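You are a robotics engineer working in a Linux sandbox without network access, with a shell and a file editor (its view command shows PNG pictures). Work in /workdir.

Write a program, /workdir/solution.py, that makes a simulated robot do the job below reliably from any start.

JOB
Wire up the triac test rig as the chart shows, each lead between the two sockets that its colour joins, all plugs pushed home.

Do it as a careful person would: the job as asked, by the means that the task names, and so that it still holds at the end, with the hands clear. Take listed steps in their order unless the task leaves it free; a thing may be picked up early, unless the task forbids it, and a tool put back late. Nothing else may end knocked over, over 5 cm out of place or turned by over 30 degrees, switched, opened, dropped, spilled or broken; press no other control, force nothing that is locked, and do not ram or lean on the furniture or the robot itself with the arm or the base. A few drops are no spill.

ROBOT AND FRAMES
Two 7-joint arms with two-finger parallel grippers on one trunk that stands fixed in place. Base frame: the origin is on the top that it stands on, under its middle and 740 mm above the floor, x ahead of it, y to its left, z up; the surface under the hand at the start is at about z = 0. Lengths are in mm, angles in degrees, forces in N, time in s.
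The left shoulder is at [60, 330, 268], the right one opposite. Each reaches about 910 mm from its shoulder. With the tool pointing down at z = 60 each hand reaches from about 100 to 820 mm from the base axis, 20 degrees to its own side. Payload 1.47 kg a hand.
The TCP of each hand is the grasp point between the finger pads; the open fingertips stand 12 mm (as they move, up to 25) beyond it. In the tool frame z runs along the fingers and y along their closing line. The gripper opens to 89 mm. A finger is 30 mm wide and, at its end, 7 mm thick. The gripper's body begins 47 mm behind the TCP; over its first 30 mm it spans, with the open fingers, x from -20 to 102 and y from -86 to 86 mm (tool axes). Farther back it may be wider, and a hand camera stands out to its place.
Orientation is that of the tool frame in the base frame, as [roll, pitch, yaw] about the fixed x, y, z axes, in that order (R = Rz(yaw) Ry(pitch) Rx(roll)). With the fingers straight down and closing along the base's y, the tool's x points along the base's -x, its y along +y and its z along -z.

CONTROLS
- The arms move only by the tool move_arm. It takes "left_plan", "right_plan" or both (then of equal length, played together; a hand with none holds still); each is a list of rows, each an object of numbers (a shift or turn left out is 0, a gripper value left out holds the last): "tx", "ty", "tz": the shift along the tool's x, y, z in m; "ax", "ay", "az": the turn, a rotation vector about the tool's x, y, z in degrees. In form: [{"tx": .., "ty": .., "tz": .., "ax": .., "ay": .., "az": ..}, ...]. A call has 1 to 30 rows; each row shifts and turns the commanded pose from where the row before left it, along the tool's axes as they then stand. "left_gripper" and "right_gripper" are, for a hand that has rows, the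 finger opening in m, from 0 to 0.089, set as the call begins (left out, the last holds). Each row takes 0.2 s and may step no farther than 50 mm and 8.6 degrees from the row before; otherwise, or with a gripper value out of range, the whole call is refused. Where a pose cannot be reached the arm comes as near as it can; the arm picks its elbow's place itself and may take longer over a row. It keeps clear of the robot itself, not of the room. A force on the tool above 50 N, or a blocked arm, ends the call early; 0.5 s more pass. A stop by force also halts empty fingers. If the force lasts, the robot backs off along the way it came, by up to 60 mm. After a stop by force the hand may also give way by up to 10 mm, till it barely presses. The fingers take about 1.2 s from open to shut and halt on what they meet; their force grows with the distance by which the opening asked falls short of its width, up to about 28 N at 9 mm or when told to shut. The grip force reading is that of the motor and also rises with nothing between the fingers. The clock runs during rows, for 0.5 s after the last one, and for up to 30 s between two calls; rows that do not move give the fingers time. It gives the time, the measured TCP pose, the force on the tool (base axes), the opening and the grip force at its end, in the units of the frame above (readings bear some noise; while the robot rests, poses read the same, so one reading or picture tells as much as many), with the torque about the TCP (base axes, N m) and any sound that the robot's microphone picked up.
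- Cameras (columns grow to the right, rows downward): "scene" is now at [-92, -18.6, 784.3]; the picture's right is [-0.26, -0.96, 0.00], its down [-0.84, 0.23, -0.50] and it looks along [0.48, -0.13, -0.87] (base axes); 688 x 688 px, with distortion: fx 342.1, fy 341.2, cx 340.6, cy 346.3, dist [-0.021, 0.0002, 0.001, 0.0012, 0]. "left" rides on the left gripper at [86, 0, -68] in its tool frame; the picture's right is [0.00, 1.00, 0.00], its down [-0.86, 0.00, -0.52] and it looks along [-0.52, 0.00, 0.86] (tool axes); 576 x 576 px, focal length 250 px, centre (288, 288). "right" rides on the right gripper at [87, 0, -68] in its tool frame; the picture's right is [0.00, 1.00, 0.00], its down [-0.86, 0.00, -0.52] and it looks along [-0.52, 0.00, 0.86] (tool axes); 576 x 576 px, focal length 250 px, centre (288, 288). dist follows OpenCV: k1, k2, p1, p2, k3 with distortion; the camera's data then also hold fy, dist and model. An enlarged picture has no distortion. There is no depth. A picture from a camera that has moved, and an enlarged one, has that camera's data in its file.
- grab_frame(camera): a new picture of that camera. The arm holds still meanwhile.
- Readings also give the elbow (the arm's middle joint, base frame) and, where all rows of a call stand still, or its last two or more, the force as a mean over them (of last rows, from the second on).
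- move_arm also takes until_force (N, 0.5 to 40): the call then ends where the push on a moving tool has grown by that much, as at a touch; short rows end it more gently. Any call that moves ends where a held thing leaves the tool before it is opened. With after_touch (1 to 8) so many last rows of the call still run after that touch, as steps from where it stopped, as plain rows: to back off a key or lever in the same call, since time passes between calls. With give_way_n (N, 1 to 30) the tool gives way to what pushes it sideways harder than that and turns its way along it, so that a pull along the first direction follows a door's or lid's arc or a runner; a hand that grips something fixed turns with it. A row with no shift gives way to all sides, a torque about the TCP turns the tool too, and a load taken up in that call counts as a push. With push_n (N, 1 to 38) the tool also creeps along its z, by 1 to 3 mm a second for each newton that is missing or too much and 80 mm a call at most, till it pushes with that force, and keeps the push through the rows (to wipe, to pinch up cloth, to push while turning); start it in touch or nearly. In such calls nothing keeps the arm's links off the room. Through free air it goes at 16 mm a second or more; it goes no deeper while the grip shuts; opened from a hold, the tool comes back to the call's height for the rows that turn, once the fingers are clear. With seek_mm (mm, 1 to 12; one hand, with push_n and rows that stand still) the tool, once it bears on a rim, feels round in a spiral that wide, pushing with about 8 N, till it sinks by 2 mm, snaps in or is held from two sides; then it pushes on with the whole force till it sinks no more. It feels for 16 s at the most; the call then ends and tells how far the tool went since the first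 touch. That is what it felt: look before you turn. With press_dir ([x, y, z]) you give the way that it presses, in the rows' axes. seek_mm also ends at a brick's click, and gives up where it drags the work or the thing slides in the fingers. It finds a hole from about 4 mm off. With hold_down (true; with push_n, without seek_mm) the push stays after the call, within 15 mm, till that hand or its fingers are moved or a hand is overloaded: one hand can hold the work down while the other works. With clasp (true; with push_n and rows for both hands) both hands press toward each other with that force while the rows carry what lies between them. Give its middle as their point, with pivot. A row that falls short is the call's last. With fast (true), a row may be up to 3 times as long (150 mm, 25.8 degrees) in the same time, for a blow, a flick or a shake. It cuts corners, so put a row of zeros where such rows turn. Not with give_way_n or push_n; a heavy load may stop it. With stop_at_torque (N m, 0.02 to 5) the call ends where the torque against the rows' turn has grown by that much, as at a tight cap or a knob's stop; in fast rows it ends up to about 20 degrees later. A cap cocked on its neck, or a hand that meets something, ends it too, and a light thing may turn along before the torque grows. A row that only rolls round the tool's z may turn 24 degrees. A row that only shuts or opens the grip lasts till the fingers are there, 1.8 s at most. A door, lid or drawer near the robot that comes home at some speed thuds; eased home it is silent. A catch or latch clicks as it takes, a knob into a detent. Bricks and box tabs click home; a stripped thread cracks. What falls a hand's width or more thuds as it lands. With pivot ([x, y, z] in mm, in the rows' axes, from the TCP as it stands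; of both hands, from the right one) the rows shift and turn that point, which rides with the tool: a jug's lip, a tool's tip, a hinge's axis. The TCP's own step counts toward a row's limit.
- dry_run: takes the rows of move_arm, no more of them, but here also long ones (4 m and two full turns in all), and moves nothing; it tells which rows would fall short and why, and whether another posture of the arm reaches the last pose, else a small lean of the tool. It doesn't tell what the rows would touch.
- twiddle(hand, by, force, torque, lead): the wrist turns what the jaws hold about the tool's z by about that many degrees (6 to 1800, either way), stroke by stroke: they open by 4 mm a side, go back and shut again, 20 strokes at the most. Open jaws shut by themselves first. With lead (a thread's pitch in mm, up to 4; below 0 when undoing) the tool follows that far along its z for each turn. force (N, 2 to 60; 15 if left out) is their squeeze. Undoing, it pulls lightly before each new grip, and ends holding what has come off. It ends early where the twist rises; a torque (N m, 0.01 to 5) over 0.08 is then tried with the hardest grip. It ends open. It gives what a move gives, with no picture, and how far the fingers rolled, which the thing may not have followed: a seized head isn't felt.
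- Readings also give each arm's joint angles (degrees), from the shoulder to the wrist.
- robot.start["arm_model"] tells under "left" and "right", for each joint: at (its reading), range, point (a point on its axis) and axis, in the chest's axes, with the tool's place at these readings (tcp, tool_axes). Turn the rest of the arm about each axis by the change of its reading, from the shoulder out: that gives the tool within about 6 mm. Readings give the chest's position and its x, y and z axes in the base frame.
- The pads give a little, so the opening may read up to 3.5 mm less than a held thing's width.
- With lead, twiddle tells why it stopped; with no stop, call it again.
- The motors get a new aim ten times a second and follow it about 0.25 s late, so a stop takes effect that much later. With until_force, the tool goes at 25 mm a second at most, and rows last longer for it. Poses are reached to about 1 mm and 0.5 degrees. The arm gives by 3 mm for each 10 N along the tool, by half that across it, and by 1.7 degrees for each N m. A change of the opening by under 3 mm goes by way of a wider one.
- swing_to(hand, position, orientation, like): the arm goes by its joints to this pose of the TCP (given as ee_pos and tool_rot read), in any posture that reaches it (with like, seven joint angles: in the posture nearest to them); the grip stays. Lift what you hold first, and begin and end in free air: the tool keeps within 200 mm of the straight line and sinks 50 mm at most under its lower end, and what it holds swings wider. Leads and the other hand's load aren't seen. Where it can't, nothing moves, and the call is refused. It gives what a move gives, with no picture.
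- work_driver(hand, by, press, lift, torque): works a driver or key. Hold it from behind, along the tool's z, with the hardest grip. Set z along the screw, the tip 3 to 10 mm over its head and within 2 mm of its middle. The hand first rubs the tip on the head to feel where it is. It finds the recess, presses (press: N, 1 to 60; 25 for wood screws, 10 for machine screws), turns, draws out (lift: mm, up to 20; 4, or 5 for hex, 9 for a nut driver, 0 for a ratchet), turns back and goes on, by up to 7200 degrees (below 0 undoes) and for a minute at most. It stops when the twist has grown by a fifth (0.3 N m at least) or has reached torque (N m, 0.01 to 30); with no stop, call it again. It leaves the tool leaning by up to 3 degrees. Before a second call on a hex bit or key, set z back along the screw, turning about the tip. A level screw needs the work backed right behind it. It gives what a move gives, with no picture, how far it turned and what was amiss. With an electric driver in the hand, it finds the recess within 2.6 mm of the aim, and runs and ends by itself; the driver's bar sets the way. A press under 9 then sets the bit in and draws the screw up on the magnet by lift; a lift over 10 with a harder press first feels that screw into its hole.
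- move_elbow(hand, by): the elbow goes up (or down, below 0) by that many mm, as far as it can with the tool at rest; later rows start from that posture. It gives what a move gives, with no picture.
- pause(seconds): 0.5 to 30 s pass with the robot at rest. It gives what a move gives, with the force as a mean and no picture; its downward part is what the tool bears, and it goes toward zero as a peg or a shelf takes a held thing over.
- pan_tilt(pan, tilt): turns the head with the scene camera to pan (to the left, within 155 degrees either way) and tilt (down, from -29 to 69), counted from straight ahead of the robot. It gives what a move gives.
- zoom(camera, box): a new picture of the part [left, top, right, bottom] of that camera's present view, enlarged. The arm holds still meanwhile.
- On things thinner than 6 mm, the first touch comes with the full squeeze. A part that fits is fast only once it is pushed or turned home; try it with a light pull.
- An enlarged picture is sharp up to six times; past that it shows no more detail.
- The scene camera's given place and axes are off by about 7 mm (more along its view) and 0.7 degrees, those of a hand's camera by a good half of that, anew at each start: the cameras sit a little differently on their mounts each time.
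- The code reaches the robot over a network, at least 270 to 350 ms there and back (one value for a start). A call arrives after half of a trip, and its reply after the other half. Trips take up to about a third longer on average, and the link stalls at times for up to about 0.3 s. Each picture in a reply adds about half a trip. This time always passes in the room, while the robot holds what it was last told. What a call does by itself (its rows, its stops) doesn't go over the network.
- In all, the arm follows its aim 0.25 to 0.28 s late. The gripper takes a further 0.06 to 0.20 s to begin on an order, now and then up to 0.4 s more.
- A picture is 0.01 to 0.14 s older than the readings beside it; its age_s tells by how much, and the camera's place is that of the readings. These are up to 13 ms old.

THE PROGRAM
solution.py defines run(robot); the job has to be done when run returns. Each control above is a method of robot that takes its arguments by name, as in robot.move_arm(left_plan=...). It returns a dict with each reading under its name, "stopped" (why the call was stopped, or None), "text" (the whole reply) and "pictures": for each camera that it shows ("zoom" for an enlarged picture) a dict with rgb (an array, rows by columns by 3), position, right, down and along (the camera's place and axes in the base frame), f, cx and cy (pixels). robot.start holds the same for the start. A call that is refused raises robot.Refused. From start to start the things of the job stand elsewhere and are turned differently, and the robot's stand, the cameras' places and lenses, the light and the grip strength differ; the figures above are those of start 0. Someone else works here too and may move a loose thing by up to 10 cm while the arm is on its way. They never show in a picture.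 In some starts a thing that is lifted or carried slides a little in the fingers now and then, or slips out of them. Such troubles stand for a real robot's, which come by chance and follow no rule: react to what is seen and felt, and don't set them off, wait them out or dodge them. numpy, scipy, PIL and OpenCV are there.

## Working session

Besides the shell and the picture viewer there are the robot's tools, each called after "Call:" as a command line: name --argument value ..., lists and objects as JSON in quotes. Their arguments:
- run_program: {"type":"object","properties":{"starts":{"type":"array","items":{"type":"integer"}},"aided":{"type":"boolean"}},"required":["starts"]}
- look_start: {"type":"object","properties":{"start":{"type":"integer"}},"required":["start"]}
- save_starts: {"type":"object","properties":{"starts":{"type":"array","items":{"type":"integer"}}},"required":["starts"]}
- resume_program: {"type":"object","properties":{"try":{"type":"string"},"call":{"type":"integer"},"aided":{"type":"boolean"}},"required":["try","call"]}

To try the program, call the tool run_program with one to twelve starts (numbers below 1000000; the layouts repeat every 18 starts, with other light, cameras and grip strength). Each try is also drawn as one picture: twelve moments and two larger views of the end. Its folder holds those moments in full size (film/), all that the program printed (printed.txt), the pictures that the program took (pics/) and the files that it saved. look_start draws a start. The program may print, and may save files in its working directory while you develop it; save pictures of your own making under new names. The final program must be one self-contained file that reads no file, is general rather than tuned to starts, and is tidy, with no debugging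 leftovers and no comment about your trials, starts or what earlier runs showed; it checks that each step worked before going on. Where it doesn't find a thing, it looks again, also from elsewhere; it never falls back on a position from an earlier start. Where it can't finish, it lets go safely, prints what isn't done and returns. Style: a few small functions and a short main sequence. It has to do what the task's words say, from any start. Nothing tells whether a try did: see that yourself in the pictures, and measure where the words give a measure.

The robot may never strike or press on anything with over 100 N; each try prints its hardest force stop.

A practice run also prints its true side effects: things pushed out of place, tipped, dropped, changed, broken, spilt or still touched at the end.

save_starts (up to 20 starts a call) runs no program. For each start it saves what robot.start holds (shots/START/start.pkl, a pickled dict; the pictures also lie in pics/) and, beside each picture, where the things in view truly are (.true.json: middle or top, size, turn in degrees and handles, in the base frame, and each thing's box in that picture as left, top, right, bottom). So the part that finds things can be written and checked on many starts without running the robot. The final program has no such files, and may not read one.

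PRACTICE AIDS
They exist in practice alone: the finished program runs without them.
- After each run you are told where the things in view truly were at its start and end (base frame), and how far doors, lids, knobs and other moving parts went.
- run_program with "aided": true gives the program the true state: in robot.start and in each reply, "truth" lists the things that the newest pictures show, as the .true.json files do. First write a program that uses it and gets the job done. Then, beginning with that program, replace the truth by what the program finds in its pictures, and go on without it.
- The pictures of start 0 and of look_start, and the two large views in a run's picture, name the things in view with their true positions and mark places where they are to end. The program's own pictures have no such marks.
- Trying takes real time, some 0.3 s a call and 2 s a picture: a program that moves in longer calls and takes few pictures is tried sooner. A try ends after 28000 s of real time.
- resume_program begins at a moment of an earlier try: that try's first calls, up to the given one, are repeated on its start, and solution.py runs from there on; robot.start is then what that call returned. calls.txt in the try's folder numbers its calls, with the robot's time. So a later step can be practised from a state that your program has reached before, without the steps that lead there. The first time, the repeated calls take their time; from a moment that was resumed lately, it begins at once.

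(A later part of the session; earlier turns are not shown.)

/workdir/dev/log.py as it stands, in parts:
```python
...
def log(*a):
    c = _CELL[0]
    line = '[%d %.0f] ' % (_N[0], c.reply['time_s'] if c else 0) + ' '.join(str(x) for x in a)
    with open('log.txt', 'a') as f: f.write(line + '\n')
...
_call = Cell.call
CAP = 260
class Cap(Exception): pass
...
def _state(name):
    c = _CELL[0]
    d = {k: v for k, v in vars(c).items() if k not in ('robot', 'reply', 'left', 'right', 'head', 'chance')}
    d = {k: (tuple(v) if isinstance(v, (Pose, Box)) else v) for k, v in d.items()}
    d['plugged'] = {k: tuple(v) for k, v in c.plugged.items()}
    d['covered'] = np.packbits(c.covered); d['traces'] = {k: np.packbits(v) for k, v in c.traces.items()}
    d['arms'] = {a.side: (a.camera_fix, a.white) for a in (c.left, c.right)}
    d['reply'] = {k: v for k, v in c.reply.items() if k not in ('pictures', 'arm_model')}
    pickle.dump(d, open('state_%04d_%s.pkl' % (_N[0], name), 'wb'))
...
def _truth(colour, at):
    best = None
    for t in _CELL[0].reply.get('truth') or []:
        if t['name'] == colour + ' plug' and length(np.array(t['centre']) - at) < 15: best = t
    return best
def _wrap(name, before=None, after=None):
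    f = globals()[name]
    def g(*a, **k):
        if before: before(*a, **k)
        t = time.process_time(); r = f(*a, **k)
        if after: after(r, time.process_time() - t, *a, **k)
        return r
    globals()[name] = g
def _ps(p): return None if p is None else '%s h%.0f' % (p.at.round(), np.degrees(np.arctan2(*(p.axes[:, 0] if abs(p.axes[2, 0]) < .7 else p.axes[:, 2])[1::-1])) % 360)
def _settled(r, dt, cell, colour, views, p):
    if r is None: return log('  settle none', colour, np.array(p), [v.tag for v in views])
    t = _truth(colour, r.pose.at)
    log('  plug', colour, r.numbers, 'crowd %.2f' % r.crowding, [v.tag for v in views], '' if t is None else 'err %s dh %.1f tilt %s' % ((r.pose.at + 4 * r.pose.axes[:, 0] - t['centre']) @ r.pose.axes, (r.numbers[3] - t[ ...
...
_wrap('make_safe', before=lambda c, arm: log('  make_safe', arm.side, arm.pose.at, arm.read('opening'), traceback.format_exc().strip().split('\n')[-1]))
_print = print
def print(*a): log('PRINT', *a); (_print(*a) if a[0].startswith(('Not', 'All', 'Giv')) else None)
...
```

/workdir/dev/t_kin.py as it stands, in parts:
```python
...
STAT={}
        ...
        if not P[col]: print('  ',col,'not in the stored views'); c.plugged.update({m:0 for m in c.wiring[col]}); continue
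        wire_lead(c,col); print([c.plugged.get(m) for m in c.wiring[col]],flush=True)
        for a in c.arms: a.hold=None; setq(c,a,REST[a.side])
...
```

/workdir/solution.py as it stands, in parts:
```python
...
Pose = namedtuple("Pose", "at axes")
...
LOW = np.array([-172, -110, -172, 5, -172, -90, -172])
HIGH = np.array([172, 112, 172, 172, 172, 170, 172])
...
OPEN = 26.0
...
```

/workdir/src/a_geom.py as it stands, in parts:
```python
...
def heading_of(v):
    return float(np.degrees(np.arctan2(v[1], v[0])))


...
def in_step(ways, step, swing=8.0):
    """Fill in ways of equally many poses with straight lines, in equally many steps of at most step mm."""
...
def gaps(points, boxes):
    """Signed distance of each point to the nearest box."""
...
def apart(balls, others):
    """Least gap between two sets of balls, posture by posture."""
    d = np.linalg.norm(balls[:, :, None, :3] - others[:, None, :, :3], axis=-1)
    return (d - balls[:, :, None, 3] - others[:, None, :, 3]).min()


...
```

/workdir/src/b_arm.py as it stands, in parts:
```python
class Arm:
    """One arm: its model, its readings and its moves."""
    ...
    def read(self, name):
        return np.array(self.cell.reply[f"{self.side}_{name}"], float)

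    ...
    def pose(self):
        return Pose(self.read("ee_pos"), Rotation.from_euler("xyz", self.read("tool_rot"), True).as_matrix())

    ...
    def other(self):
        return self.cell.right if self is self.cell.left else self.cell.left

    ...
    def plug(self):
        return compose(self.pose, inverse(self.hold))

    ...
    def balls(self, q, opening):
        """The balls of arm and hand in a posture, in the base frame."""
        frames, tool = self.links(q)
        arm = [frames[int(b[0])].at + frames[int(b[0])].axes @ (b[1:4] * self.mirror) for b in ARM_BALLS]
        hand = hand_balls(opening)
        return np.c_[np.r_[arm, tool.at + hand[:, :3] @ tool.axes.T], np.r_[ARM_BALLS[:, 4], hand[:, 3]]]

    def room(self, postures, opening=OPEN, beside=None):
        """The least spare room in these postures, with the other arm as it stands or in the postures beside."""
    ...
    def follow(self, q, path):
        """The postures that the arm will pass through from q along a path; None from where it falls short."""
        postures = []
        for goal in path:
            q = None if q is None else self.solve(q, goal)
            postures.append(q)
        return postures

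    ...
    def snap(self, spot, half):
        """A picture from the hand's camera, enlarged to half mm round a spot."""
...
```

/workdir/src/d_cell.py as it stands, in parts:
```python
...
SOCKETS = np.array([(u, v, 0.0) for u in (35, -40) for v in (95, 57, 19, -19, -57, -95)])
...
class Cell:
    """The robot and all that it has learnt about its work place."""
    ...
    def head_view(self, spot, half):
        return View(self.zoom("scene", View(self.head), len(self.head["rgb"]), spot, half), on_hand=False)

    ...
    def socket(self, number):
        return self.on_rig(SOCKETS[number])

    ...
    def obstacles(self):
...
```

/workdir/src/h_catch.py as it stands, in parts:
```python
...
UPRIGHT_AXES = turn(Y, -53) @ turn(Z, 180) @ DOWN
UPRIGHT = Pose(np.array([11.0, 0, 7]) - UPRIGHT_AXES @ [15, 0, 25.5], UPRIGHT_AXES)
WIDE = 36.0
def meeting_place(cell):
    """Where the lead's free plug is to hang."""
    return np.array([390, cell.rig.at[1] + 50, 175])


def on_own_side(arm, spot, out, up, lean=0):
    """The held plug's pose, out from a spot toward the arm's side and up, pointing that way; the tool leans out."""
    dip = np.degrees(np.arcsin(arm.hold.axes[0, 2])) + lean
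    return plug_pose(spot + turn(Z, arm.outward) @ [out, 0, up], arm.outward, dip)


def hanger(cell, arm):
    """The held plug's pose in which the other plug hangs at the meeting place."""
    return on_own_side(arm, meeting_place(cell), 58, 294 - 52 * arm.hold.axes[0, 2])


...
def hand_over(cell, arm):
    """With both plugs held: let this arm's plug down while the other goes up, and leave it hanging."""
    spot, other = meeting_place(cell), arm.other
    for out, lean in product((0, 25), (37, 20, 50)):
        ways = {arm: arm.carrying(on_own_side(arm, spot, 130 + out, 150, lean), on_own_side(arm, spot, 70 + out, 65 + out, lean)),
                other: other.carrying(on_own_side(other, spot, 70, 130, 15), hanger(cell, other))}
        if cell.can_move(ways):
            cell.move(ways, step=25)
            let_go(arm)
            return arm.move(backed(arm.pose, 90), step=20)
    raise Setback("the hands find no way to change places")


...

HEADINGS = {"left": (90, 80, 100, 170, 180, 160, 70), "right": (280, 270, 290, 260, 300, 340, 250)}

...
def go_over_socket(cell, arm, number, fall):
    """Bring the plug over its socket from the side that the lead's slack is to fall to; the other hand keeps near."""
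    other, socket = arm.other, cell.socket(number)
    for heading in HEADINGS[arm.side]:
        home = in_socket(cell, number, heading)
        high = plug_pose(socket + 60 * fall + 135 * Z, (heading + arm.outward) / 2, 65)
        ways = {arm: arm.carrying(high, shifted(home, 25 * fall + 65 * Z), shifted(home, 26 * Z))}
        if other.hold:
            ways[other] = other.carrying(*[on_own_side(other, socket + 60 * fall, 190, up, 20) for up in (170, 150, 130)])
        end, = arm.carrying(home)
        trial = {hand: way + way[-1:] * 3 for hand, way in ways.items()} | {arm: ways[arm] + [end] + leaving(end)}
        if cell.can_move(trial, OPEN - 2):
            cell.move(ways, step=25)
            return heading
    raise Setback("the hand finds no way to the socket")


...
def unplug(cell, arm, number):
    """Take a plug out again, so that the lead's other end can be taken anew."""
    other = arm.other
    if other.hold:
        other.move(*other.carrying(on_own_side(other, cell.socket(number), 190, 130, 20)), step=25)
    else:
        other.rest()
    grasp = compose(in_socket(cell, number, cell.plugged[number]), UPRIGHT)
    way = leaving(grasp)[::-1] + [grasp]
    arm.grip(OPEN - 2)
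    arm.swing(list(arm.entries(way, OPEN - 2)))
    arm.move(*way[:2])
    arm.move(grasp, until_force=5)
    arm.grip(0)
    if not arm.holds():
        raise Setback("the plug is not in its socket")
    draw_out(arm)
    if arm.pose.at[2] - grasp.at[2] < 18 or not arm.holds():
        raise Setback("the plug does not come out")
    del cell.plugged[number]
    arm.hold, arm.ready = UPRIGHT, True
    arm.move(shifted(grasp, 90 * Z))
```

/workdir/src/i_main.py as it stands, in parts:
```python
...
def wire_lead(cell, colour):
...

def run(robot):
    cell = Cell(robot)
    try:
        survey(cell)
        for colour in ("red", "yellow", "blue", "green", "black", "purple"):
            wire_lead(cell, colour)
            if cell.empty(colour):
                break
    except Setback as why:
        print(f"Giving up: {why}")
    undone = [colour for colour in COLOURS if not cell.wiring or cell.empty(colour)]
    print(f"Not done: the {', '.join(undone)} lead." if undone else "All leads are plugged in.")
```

```bash
cd /workdir; python - <<'E'
h=open('src/h_catch.py').read()
h=h.replace('''    return np.array([390, cell.rig.at[1] + 50, 175])''','''    return np.array([400.0, -15, 165])''')
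h=h.replace('''    return on_own_side(arm, meeting_place(cell), 58, 294 - 52 * arm.hold.axes[0, 2])''','''    at, axes = on_own_side(arm, meeting_place(cell), 58, 294, 12)
    return Pose(at + 52 * axes[2, 0] * Z, axes)''')
open('src/h_catch.py','w').write(h)
t=open('dev/t_kin.py').read()
t=t.replace("real=(","""_cm=Cell.can_move
def cm(c,ways,opening=OPEN):
    r=_cm(c,ways,opening)
    if not r and VERB:
        paths = in_step([[arm.pose] + way for arm, way in ways.items()], 25)
        P={arm: arm.follow(arm.joints, path[1:]) for arm, path in zip(ways, paths)}
        for a in ways:
            for i,q in enumerate(P[a]):
                o=P[a.other][i] if a.other in P else a.other.joints
                if q is None or (q<LOW).any() or (q>HIGH).any(): print('      no',STAT['step'],a.side,i,len(P[a]),'limit',P[a][i-1].round()); break
                if o is not None and (o>LOW).all() and (o<HIGH).all() and a.room([q],opening,[o])<=0:
                    B=a.balls(q,opening); sp=gaps(B[:,:3],c.obstacles())-B[:,3]; k=sp.argmin()
                    print('      no',STAT['step'],a.side,i,len(P[a]),'room %.0f'%a.room([q],opening,[o]),'obst ball',k,B[k].round(),'%.0f'%sp[k],'other %.0f'%apart(B[None],a.other.balls(o,OPEN)[None]),q.round()); break
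    return r
VERB=len(sys.argv)>3
Cell.can_move=cm
_p=print
def print(*a,**k):
    if 'lead:' in str(a[0]):
        STAT['n']=STAT.get('n',0)+1; _p(*a)
        if STAT['n']%2==0: raise StopIteration
    else: _p(*a,**k)
real=(""",1)
t=t.replace("wire_lead(c,col); print(","STAT['n']=0\n        with suppress(StopIteration): wire_lead(c,col)\n        print(")
open('dev/t_kin.py','w').write(t)
E
(timeout 550 python dev/t_kin.py "[0,3,9]" 0 v > /tmp/a.txt 2>&1 &  timeout 550 python dev/t_kin.py "[15,4,14]" 0 v > /tmp/b.txt 2>&1; wait); cat /tmp/a.txt /tmp/b.txt | cut -c1-200 | head -120
```

```text
0
   red r [ 199. -314.] lean 25 flip open 26.0 [90, 280]
   yellow r [ 261. -430.] lean 25  open 26.0 [90, 280]
   blue l [209.  19.] lean 0  open 26.0 [90, 280]
   green l [313.  49.] lean 0  open 26.0 [90, 280]
   black not in the stored views
   purple r [ 256. -476.] lean 25  open 26.0       no plug_in left 11 20 room -2 obst ball 19 [408. -39. 105.  25.] -2 other 257 [ 19.  29.  36. 120.  43.   9. 100.]
      no plug_in left 12 20 room -5 obst ball 19 [431. -39.  92.  25.] -5 other 277 [ 18.  32.  35. 116.  41.  17.  91.]
      no plug_in left 12 20 room -5 obst ball 19 [386. -42.  92.  25.] -5 other 237 [ 20.  31.  37. 123.  39.  -3. 113.]
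      no plug_in left 5 25 limit [ 40.  23.  10.  95.   1.  50. 163.]
      no plug_in left 6 26 limit [ 41.  24.   8.  94.  -1.  50. 169.]
      no plug_in left 6 24 limit [ 43.  27.   8.  88.  -1.  53. 168.]
      no plug_in left 12 20 room -1 obst ball 48 [ 405. -144.   82.    7.] -1 other 288 [ 18.  34.  33. 112.  37.  26.  85.]
purple lead: the hand finds no way to the socket
      no plug_in left 11 20 room -2 obst ball 19 [408. -39. 105.  25.] -2 other 254 [ 23.  28.  33. 119.  48.  10.  96.]
      no plug_in left 12 20 room -5 obst ball 19 [431. -39.  92.  25.] -5 other 275 [ 22.  31.  31. 116.  46.  18.  88.]
      no plug_in left 12 20 room -5 obst ball 19 [386. -42.  92.  25.] -5 other 232 [ 23.  30.  36. 122.  45.  -2. 107.]
      no plug_in left 5 25 limit [ 43.  23.   6.  94.   3.  50. 161.]
      no plug_in left 6 26 limit [ 45.  23.   5.  94.   1.  50. 168.]
      no plug_in left 6 24 limit [ 46.  27.   5.  88.   1.  53. 166.]
      no plug_in left 12 20 room -2 obst ball 48 [ 405. -144.   82.    7.] -2 other 288 [ 21.  33.  29. 111.  41.  27.  83.]
purple lead: the hand finds no way to the socket
[None, 280]
   t 472 {'hand_over': 223, 'plug_in': 236, 'unplug': 225}
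3
   red r [ 368. -306.] lean 25 flip open 26.0       no hand_over right 3 11 room -0 obst ball 7 [  67. -420.  563.   62.] 8 other 123 [ 23. -13.  -9. 111.  27.  84. -94.]
[90, 280]
   yellow r [ 294. -362.] lean 25  open 26.0       no hand_over right 4 12 room -1 obst ball 7 [  65. -421.  562.   62.] 7 other 118 [ 23. -13. -10. 112.  28.  83.  84.]
[90, 280]
   blue l [211. 182.] lean 25  open 26.0 [90, 280]
   green l [169.   7.] lean 0  open 26.0 [90, 280]
   !! room -1000 pick_up left [199. 228.  32.] [ -20.  -24.   45.  172.   45.   55. -168.]
   black l [190. 222.] lean 25  open 26.0 [90, 280]
   purple r [ 220. -396.] lean 25  open 26.0       no hand_over right 3 11 room -0 obst ball 7 [  67. -420.  563.   62.] 8 other 114 [ 23. -13.  -9. 111.  27.  83.  86.]
      no plug_in left 11 20 room -2 obst ball 19 [345.  18. 105.  25.] -2 other 244 [ 26.  15.  31. 132.  81.   8.  74.]
      no plug_in left 12 20 room -5 obst ball 19 [368.  19.  92.  25.] -5 other 267 [ 25.  18.  29. 131.  73.  16.  70.]
      no plug_in left 13 21 room -5 obst ball 19 [323.  13.  92.  25.] -5 other 219 [ 28.  20.  33. 127. 110.  -2.  54.]
      no plug_in left 6 26 limit [ 34.   9.  14. 115.   3.  44. 162.]
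      no plug_in left 6 27 limit [ 35.   9.  14. 115.   1.  44. 168.]
      no plug_in left 6 25 limit [ 36.  11.  14. 111.  -0.  46. 167.]
      no plug_in left 12 20 room -2 obst ball 48 [350. -87.  82.   7.] -2 other 277 [ 23.  19.  27. 129.  62.  24.  69.]
purple lead: the hand finds no way to the socket
      no plug_in left 11 20 room -2 obst ball 19 [345.  18. 105.  25.] -2 other 244 [ 30.  15.  27. 132.  82.  10.  73.]
      no plug_in left 12 20 room -5 obst ball 19 [368.  19.  92.  25.] -5 other 267 [ 29.  17.  25. 131.  74.  17.  69.]
      no plug_in left 13 21 room -5 obst ball 19 [323.  13.  92.  25.] -5 other 219 [ 32.  19.  29. 127. 108.  -0.  57.]
      no plug_in left 6 26 limit [ 38.   9.  11. 115.   3.  44. 162.]
      no plug_in left 6 27 limit [ 38.   9.  11. 115.   2.  44. 167.]
      no plug_in left 6 25 limit [ 39.  11.  10. 111.   1.  46. 166.]
      no plug_in left 12 20 room -2 obst ball 48 [350. -87.  82.   7.] -2 other 277 [ 27.  18.  23. 128.  64.  25.  68.]
purple lead: the hand finds no way to the socket
[None, 280]
   t 555 {'hand_over': 217, 'plug_in': 238, 'unplug': 227}
9
   red r [ 162. -364.] lean 58  open 26.0 [90, 280]
   yellow r [ 247. -451.] lean 25  open 26.0 [90, 280]
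   blue not in the stored views
   green l [282.  -4.] lean 0  open 26.0 [90, 280]
   black l [198. 114.] lean 0  open 26.0 [90, 280]
   purple not in the stored views
   t 343 {'hand_over': 219, 'plug_in': 242}
15
   red r [ 190. -391.] lean 20  open 40.0 [90, 280]
   yellow r [ 171. -497.] lean 45  open 26.0 [90, 280]
   blue l [218.  19.] lean 0  open 26.0 [90, 280]
   green not in the stored views
   black l [327.  87.] lean 0  open 26.0 [90, 280]
   purple not in the stored views
   t 344 {'hand_over': 219, 'plug_in': 239}
4
   red r [ 203. -300.] lean 25  open 26.0 [90, 280]
   yellow r [ 258. -397.] lean 25  open 26.0 [90, 280]
   blue l [166.  -2.] lean -20 flip open 26.0 [90, 280]
   green l [258.  17.] lean 0  open 26.0 [90, 280]
   black l [256. 140.] lean 0  open 26.0 [90, 280]
   purple r [ 194. -476.] lean 25  open 26.0       no plug_in left 12 21 room -2 obst ball 19 [459. -90. 105.  25.] -2 other 275 [ 21.  39.  34. 104.  25.  20. 105.]
      no plug_in left 13 21 room -5 obst ball 19 [482. -95.  92.  25.] -5 other 291 [20. 43. 33. 98. 23. 29. 97.]
      no plug_in left 13 21 room -5 obst ball 19 [436. -89.  92.  25.] -5 other 253 [ 24.  39.  33. 108.  24.  10. 115.]
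      no plug_in left 5 23 limit [ 44.  36.   8.  75.  -1.  57. 165.]
      no plug_in left 6 25 limit [ 46.  37.   6.  74.  -1.  57. 171.]
      no plug_in left 6 23 limit [ 47.  42.   6.  64.  -2.  62. 170.]
      no plug_in left 13 21 room -1 obst ball 48 [ 437. -193.   82.    7.] -1 other 299 [20. 47. 33. 91. 20. 39. 90.]
purple lead: the hand finds no way to the socket
      no plug_in left 12 21 room -2 obst ball 19 [459. -90. 105.  25.] -2 other 273 [ 24.  38.  30. 103.  30.  21. 102.]
      no plug_in left 13 21 room -5 obst ball 19 [482. -95.  92.  25.] -5 other 291 [23. 42. 30. 98. 27. 30. 94.]
      no plug_in left 13 21 room -5 obst ball 19 [436. -89.  92.  25.] -5 other 250 [ 26.  38.  30. 108.  30.  11. 111.]
      no plug_in left 6 24 limit [ 48.  37.   4.  73.   2.  57. 165.]
      no plug_in left 6 25 limit [ 48.  37.   3.  73.   1.  57. 170.]
      no plug_in left 6 23 limit [ 49.  42.   3.  64.   1.  62. 168.]
      no plug_in left 13 21 room -1 obst ball 48 [ 437. -193.   82.    7.] -1 other 300 [23. 45. 29. 91. 24. 40. 88.]
purple lead: the hand finds no way to the socket
[None, 280]
   t 558 {'hand_over': 223, 'plug_in': 231, 'unplug': 218}
14
   red r [ 347. -259.] lean 0  open 26.0       no hand_over right 5 12 room -1 obst ball 7 [  63. -423.  562.   62.] 7 other 139 [ 22. -13. -12. 116.  31.  81.  80.]
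[90, 280]
   yellow r [ 205. -378.] lean 25  open 26.0       no hand_over right 5 12 room -1 obst ball 7 [  63. -423.  562.   62.] 7 other 141 [ 22. -13. -12. 115.  31.  82.  80.]
[90, 280]
   blue l [161.  26.] lean -20 flip open 26.0 [90, 280]
   green l [265.  54.] lean 0  open 26.0 [90, 280]
   black l [201. 219.] lean 25  open 26.0 [90, 280]
   purple r [ 217. -424.] lean 23  open 34.0       no plug_in left 11 20 room -2 obst ball 19 [443.  19. 105.  25.] -2 other 316 [ 19.  23.  27. 121.  54.  21.  81.]
      no plug_in left 12 20 room -5 obst ball 19 [466.  16.  92.  25.] -5 other 330 [ 18.  27.  25. 117.  49.  29.  75.]
      no plug_in left 12 20 room -5 obst ball 19 [420.  18.  92.  25.] -5 other 292 [ 18.  25.  32. 124.  63.  10.  82.]
      no plug_in left 7 25 limit [ 41.  22.   4.  95.   1.  51. 167.]
      no plug_in left 6 25 limit [ 39.  19.   5. 100.   3.  48. 162.]
      no plug_in left 7 23 limit [ 42.  19.   3. 103.   1.  42. 169.]
      no plug_in left 12 20 room -1 obst ball 48 [429. -86.  82.   7.] -1 other 340 [ 18.  30.  24. 112.  42.  37.  72.]
purple lead: the hand finds no way to the socket
      no plug_in left 11 20 room -2 obst ball 19 [443.  19. 105.  25.] -2 other 316 [ 19.  23.  27. 121.  55.  22.  81.]
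      no plug_in left 12 20 room -5 obst ball 19 [466.  16.  92.  25.] -5 other 330 [ 18.  27.  25. 117.  49.  29.  75.]
      no plug_in left 12 20 room -5 obst ball 19 [420.  18.  92.  25.] -5 other 292 [ 18.  25.  31. 124.  63.  11.  82.]
      no plug_in left 7 25 limit [ 41.  22.   4.  95.   1.  51. 167.]
      no plug_in left 6 25 limit [ 39.  19.   5. 100.   3.  48. 162.]
      no plug_in left 7 23 limit [ 42.  19.   3. 103.   1.  42. 169.]
      no plug_in left 12 20 room -1 obst ball 48 [429. -86.  82.   7.] -1 other 340 [ 18.  30.  24. 112.  42.  37.  72.]
purple lead: the hand finds no way to the socket
[None, 280]
   t 554 {'hand_over': 226, 'plug_in': 232, 'unplug': 221}
```

```bash
cd /workdir; python - <<'E'
h=open('src/h_catch.py').read()
h=h.replace("np.array([11.0, 0, 7])","np.array([11.0, 0, 4])")
h=h.replace("product((0, 25), (37, 20, 50))","product((0, 25), (30, 16, 45))")
h=h.replace('''HEADINGS = {"left": (90, 80, 100, 170, 180, 160, 70), "right": (280, 270, 290, 260, 300, 340, 250)}''','''HEADINGS = {"left": (90, 80, 100, 70, 110), "right": (270, 280, 290, 260, 300)}''')
h=h.replace("on_own_side(other, socket + 60 * fall, 190, up, 20) for up in (170, 150, 130)","on_own_side(other, socket + 35 * fall, 160, up, 20) for up in (165, 140, 115)")
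h=h.replace("cell.socket(number), 190, 130, 20)","cell.socket(number), 160, 115, 20)")
open('src/h_catch.py','w').write(h)
m=open('src/i_main.py').read()
m=m.replace('''("red", "yellow", "blue", "green", "black", "purple")''','''lead_order(cell)''')
m=m.replace('''def run(robot):''','''def lead_order(cell):
    """First the leads that stay within a row, then those across the panel; the shorter spans before the longer."""
    spans = {colour: np.abs(SOCKETS[a] - SOCKETS[b]).tolist() + [a] for colour, (a, b) in cell.wiring.items()}
    return sorted(spans, key=spans.get)


def run(robot):''')
open('src/i_main.py','w').write(m)
t=open('dev/t_kin.py').read().replace('''("red", "yellow", "blue", "green", "black", "purple")''','''lead_order(c)''')
open('dev/t_kin.py','w').write(t)
l=open('dev/log.py').read()
i=l.index("    d = {k: v for k, v in vars(c)"); j=l.index("    d['arms']")
l=l[:i]+'''    d = {k: getattr(c, k) for k in ('wall', 'wiring', 'plugged')}
    d['rig'], d['chart'], d['covered'] = tuple(c.rig), tuple(c.chart), np.packbits(c.covered)
'''+l[j:]
i=l.index("def _settled"); j=l.index("_print = print")
l=l[:i]+'''def _err(colour, p):
    t = _truth(colour, p.at)
    return 'no truth' if t is None else 'err %s tilt %.0f/%s yaw %.0f/%.0f' % ((p.at + 4 * p.axes[:, 0] - t['centre']) @ p.axes, np.degrees(np.arccos(-p.axes[2, 0])), t['tilt'], heading_of(p.axes[:, 1]) % 90, t['yaw'] % 90)
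def _settled(r, dt, cell, colour, views, p):
    if r is None: return log('  settle none', colour, _ps(p), [v.tag for v in views])
    log('  plug', colour, _ps(r.pose), 'crowd %.2f' % r.crowding, [v.tag for v in views], _err(colour, r.pose))
AIDED = lambda: 'truth' in _CELL[0].reply
def _inhand(arm, colour, tag):
    if AIDED(): arm.snap(arm.plug.at, 45)
    log('  INHAND', tag, arm.side, _err(colour, arm.plug), 'open', arm.read('opening'), arm.read('gripper_force'))
def _head(c, tag):
    v = c.head_view(c.rig.at + 30 * Z, 220); cv2.imwrite('h%04d_%s.png' % (_N[0], tag), v.picture['rgb'][..., ::-1])
_wrap('settle', after=_settled)
_wrap('survey', after=lambda r, dt, c: (log('survey rig', c.rig.at, 'wall', c.wall, 'chart', c.chart.at, c.left.camera_fix, c.right.camera_fix, {k: [(round(float(h[0]), 2), *h[1].at[:2].round().tolist()) for h in v] for k, v in c.hints.items()}), _state('survey')))
_wrap('wire_lead', before=lambda c, colour: log('LEAD', colour, sorted(c.plugged)))
_wrap('glance', before=lambda c, spot: log('  glance', spot))
_wrap('plan_pick', after=lambda p, dt, c, arm, plugs: log('  PICK %.1fs' % dt, arm.side, p and (_ps(p.plug.pose), 'toolz', p.hold.axes[:, 2].round(2).tolist(), 'q', p.posture.round())))
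_wrap('take', after=lambda r, dt, c, arm, *a: log('  gripped', arm.read('opening'), arm.read('gripper_force'), 'F', arm.read('wrist_force')))
_wrap('fit_hanging', after=lambda r, dt, views, colour, *a: log('  hanging %.1fs' % dt, _ps(r[0]), np.round(r[1], 2).tolist(), [v.tag for v in views], _err(colour, r[0])))
_wrap('catch', before=lambda c, arm, colour: log(' CATCH', arm.side), after=lambda r, dt, c, arm, colour: _inhand(arm, colour, 'caught'))
_wrap('hand_over', before=lambda c, arm: log(' HANDOVER', arm.side))
_wrap('unplug', before=lambda c, arm, n: log(' UNPLUG', arm.side, n))
_COL = [None]
_wrap('plug_in', before=lambda c, arm, colour: (log(' PLUGIN', arm.side), _COL.__setitem__(0, colour)), after=lambda r, dt, c, arm, colour: _head(c, colour))
_play = Arm.play; _HOME = [None]
def _pl(self, rows, **o):
    if o.get('push_n') and _HOME[0]: log('    before', self.pose.at - _HOME[0].at)
    return _play(self, rows, **o)
Arm.play = _pl
_wrap('push_home', before=lambda c, arm, home: (_HOME.__setitem__(0, home), _inhand(arm, _COL[0], 'over')), after=lambda r, dt, c, arm, home: log('  PUSH', r, arm.pose.at - home.at, 'F', arm.read('wrist_force'), 'open', arm.read('opening')))
'''+l[j:]
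l=l.replace("CAP = 260","CAP = 450")
open('dev/log.py','w').write(l)
E
(timeout 570 python dev/t_kin.py "[0,3,9,1]" 1 v > /tmp/a.txt 2>&1 &  timeout 570 python dev/t_kin.py "[15,4,14,2]" 1 v > /tmp/b.txt 2>&1; wait); cat /tmp/a.txt /tmp/b.txt | cut -c1-200 | head -120
```

```text
0
   blue l [209.  19.] lean 0  open 26.0 [90, 270]
   green l [313.  49.] lean 0  open 26.0       no plug_in right 15 27 room -0 obst ball 7 [ -21. -472.  529.   62.] 8 other 125 [ 27. -32. -20. 165.  37.  48.  69.]
[90, 280]
   red r [ 199. -314.] lean 25 flip open 26.0 [90, 270]
   yellow r [ 261. -430.] lean 25  open 26.0 [90, 270]
   purple r [ 256. -476.] lean 25  open 26.0 [90, 270]
   black not in the stored views
   t 427 {'hand_over': 221, 'plug_in': 235}
3
   blue l [211. 182.] lean 25  open 26.0 [90, 270]
   green l [169.   7.] lean 0  open 26.0 [90, 270]
   red r [ 368. -306.] lean 25 flip open 26.0       no hand_over right 4 11 room -1 obst ball 7 [  65. -421.  562.   62.] 7 other 111 [ 23. -13. -10. 113.  25.  82. -96.]
[90, 270]
   yellow r [ 294. -362.] lean 25  open 26.0       no hand_over right 4 11 room -1 obst ball 7 [  65. -421.  562.   62.] 7 other 138 [ 23. -13. -10. 113.  25.  81.  84.]
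[90, 270]
   purple r [ 220. -396.] lean 25  open 26.0       no hand_over right 5 12 room -1 obst ball 7 [  65. -421.  562.   62.] 7 other 145 [ 23. -13. -10. 114.  25.  81.  84.]
[90, 270]
   !! room -1000 pick_up left [199. 228.  32.] [ -20.  -24.   45.  172.   45.   55. -168.]
   black l [190. 222.] lean 25  open 26.0 [90, 270]
   t 512 {'hand_over': 220, 'plug_in': 233}
9
   blue not in the stored views
   green l [282.  -4.] lean 0  open 26.0 [90, 270]
   red r [ 162. -364.] lean 58  open 26.0 [90, 270]
   yellow r [ 247. -451.] lean 25  open 26.0 [90, 270]
   purple not in the stored views
   black l [198. 114.] lean 0  open 26.0 [90, 270]
   t 344 {'hand_over': 223, 'plug_in': 234}
1
   blue l [366.  78.] lean 0  open 26.0 [90, 270]
   green not in the stored views
   red r [ 278. -287.] lean 25  open 26.0       no hand_over right 5 12 room -1 obst ball 7 [  65. -421.  562.   62.] 7 other 146 [ 23. -13. -10. 114.  25.  82.  84.]
[90, 270]
   yellow r [ 170. -325.] lean 58  open 26.0       no hand_over right 5 12 room -1 obst ball 7 [  64. -421.  562.   62.] 7 other 150 [ 22. -13. -10. 114.  25.  81.  83.]
[90, 270]
   purple r [ 268. -389.] lean 25  open 26.0       no hand_over right 4 11 room -1 obst ball 7 [  65. -421.  562.   62.] 7 other 138 [ 23. -13. -10. 113.  25.  81.  84.]
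[90, 270]
   black l [263. 208.] lean 25  open 26.0 [90, 270]
   t 425 {'hand_over': 220, 'plug_in': 237}
15
   blue l [218.  19.] lean 0  open 26.0 [90, 270]
   green not in the stored views
   red r [ 190. -391.] lean 20  open 40.0 [90, 270]
   yellow r [ 171. -497.] lean 45  open 26.0 [90, 270]
   purple not in the stored views
   black l [327.  87.] lean 0  open 26.0 [90, 270]
   t 343 {'hand_over': 217, 'plug_in': 241}
4
   blue l [166.  -2.] lean -20 flip open 26.0 [90, 270]
   green l [258.  17.] lean 0  open 26.0 [90, 270]
   red r [ 203. -300.] lean 25  open 26.0 [90, 270]
   yellow r [ 258. -397.] lean 25  open 26.0 [90, 270]
   purple r [ 194. -476.] lean 25  open 26.0 [90, 270]
   black l [256. 140.] lean 0  open 26.0 [90, 270]
   t 513 {'hand_over': 224, 'plug_in': 239}
14
   blue l [161.  26.] lean -20 flip open 26.0 [90, 270]
   green l [265.  54.] lean 0  open 26.0 [90, 270]
   red r [ 347. -259.] lean 0  open 26.0       no hand_over right 6 12 room -0 obst ball 7 [  64. -422.  562.   62.] 8 other 153 [ 22. -13. -12. 117.  28.  79.  80.]
[90, 270]
   yellow r [ 205. -378.] lean 25  open 26.0       no hand_over right 6 12 room -1 obst ball 7 [  63. -423.  562.   62.] 7 other 158 [ 22. -13. -12. 117.  28.  80.  80.]
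[90, 270]
   purple r [ 217. -424.] lean 23  open 34.0 [90, 270]
   black l [201. 219.] lean 25  open 26.0 [90, 270]
   t 512 {'hand_over': 224, 'plug_in': 232}
2
   blue l [305. 130.] lean 0  open 26.0 [90, 270]
   green l [206.  23.] lean 0  open 26.0 [90, 270]
   red not in the stored views
   yellow r [ 213. -380.] lean 25  open 26.0       no hand_over right 4 11 room -1 obst ball 7 [  65. -421.  562.   62.] 7 other 138 [ 23. -13. -10. 113.  25.  81.  84.]
[90, 270]
   purple r [ 274. -421.] lean 23  open 34.0 [90, 270]
   black l [183. 141.] lean 25  open 26.0 [90, 270]
   t 424 {'hand_over': 221, 'plug_in': 231}
```

```bash
cd /workdir && ls . src dev && wc -l src/*.py dev/log.py
```

```text
.:
dev
pics
runs
shots
solution.py
src
start0

dev:
base.py
build.sh
e1.py
e2.py
e3.py
e4.py
e5.py
e6.py
e7.py
kin.py
layouts.pkl
layouts.py
lib.py
log.py
mont.py
pushes.py
src_old1
survey.py
t_balls.py
t_cal.py
t_cal2.py
t_catch.py
t_chart.py
t_col.py
t_grid.py
t_hang.py
t_ins.py
t_ins2.py
t_kin.py
t_lay.py
t_like.py
t_plan0.py
t_plan1.py
t_plug.py
t_plug2.py
t_rest.py
t_rest2.py
t_wall.py
v.py
vis.py
x1.py
x2.py

src:
a_geom.py
b_arm.py
c_view.py
d_cell.py
e_plug.py
f_look.py
g_pick.py
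h_catch.py
i_main.py
  150 src/a_geom.py
  169 src/b_arm.py
  111 src/c_view.py
  172 src/d_cell.py
  113 src/e_plug.py
   93 src/f_look.py
   85 src/g_pick.py
  210 src/h_catch.py
   76 src/i_main.py
   91 dev/log.py
 1270 total
```

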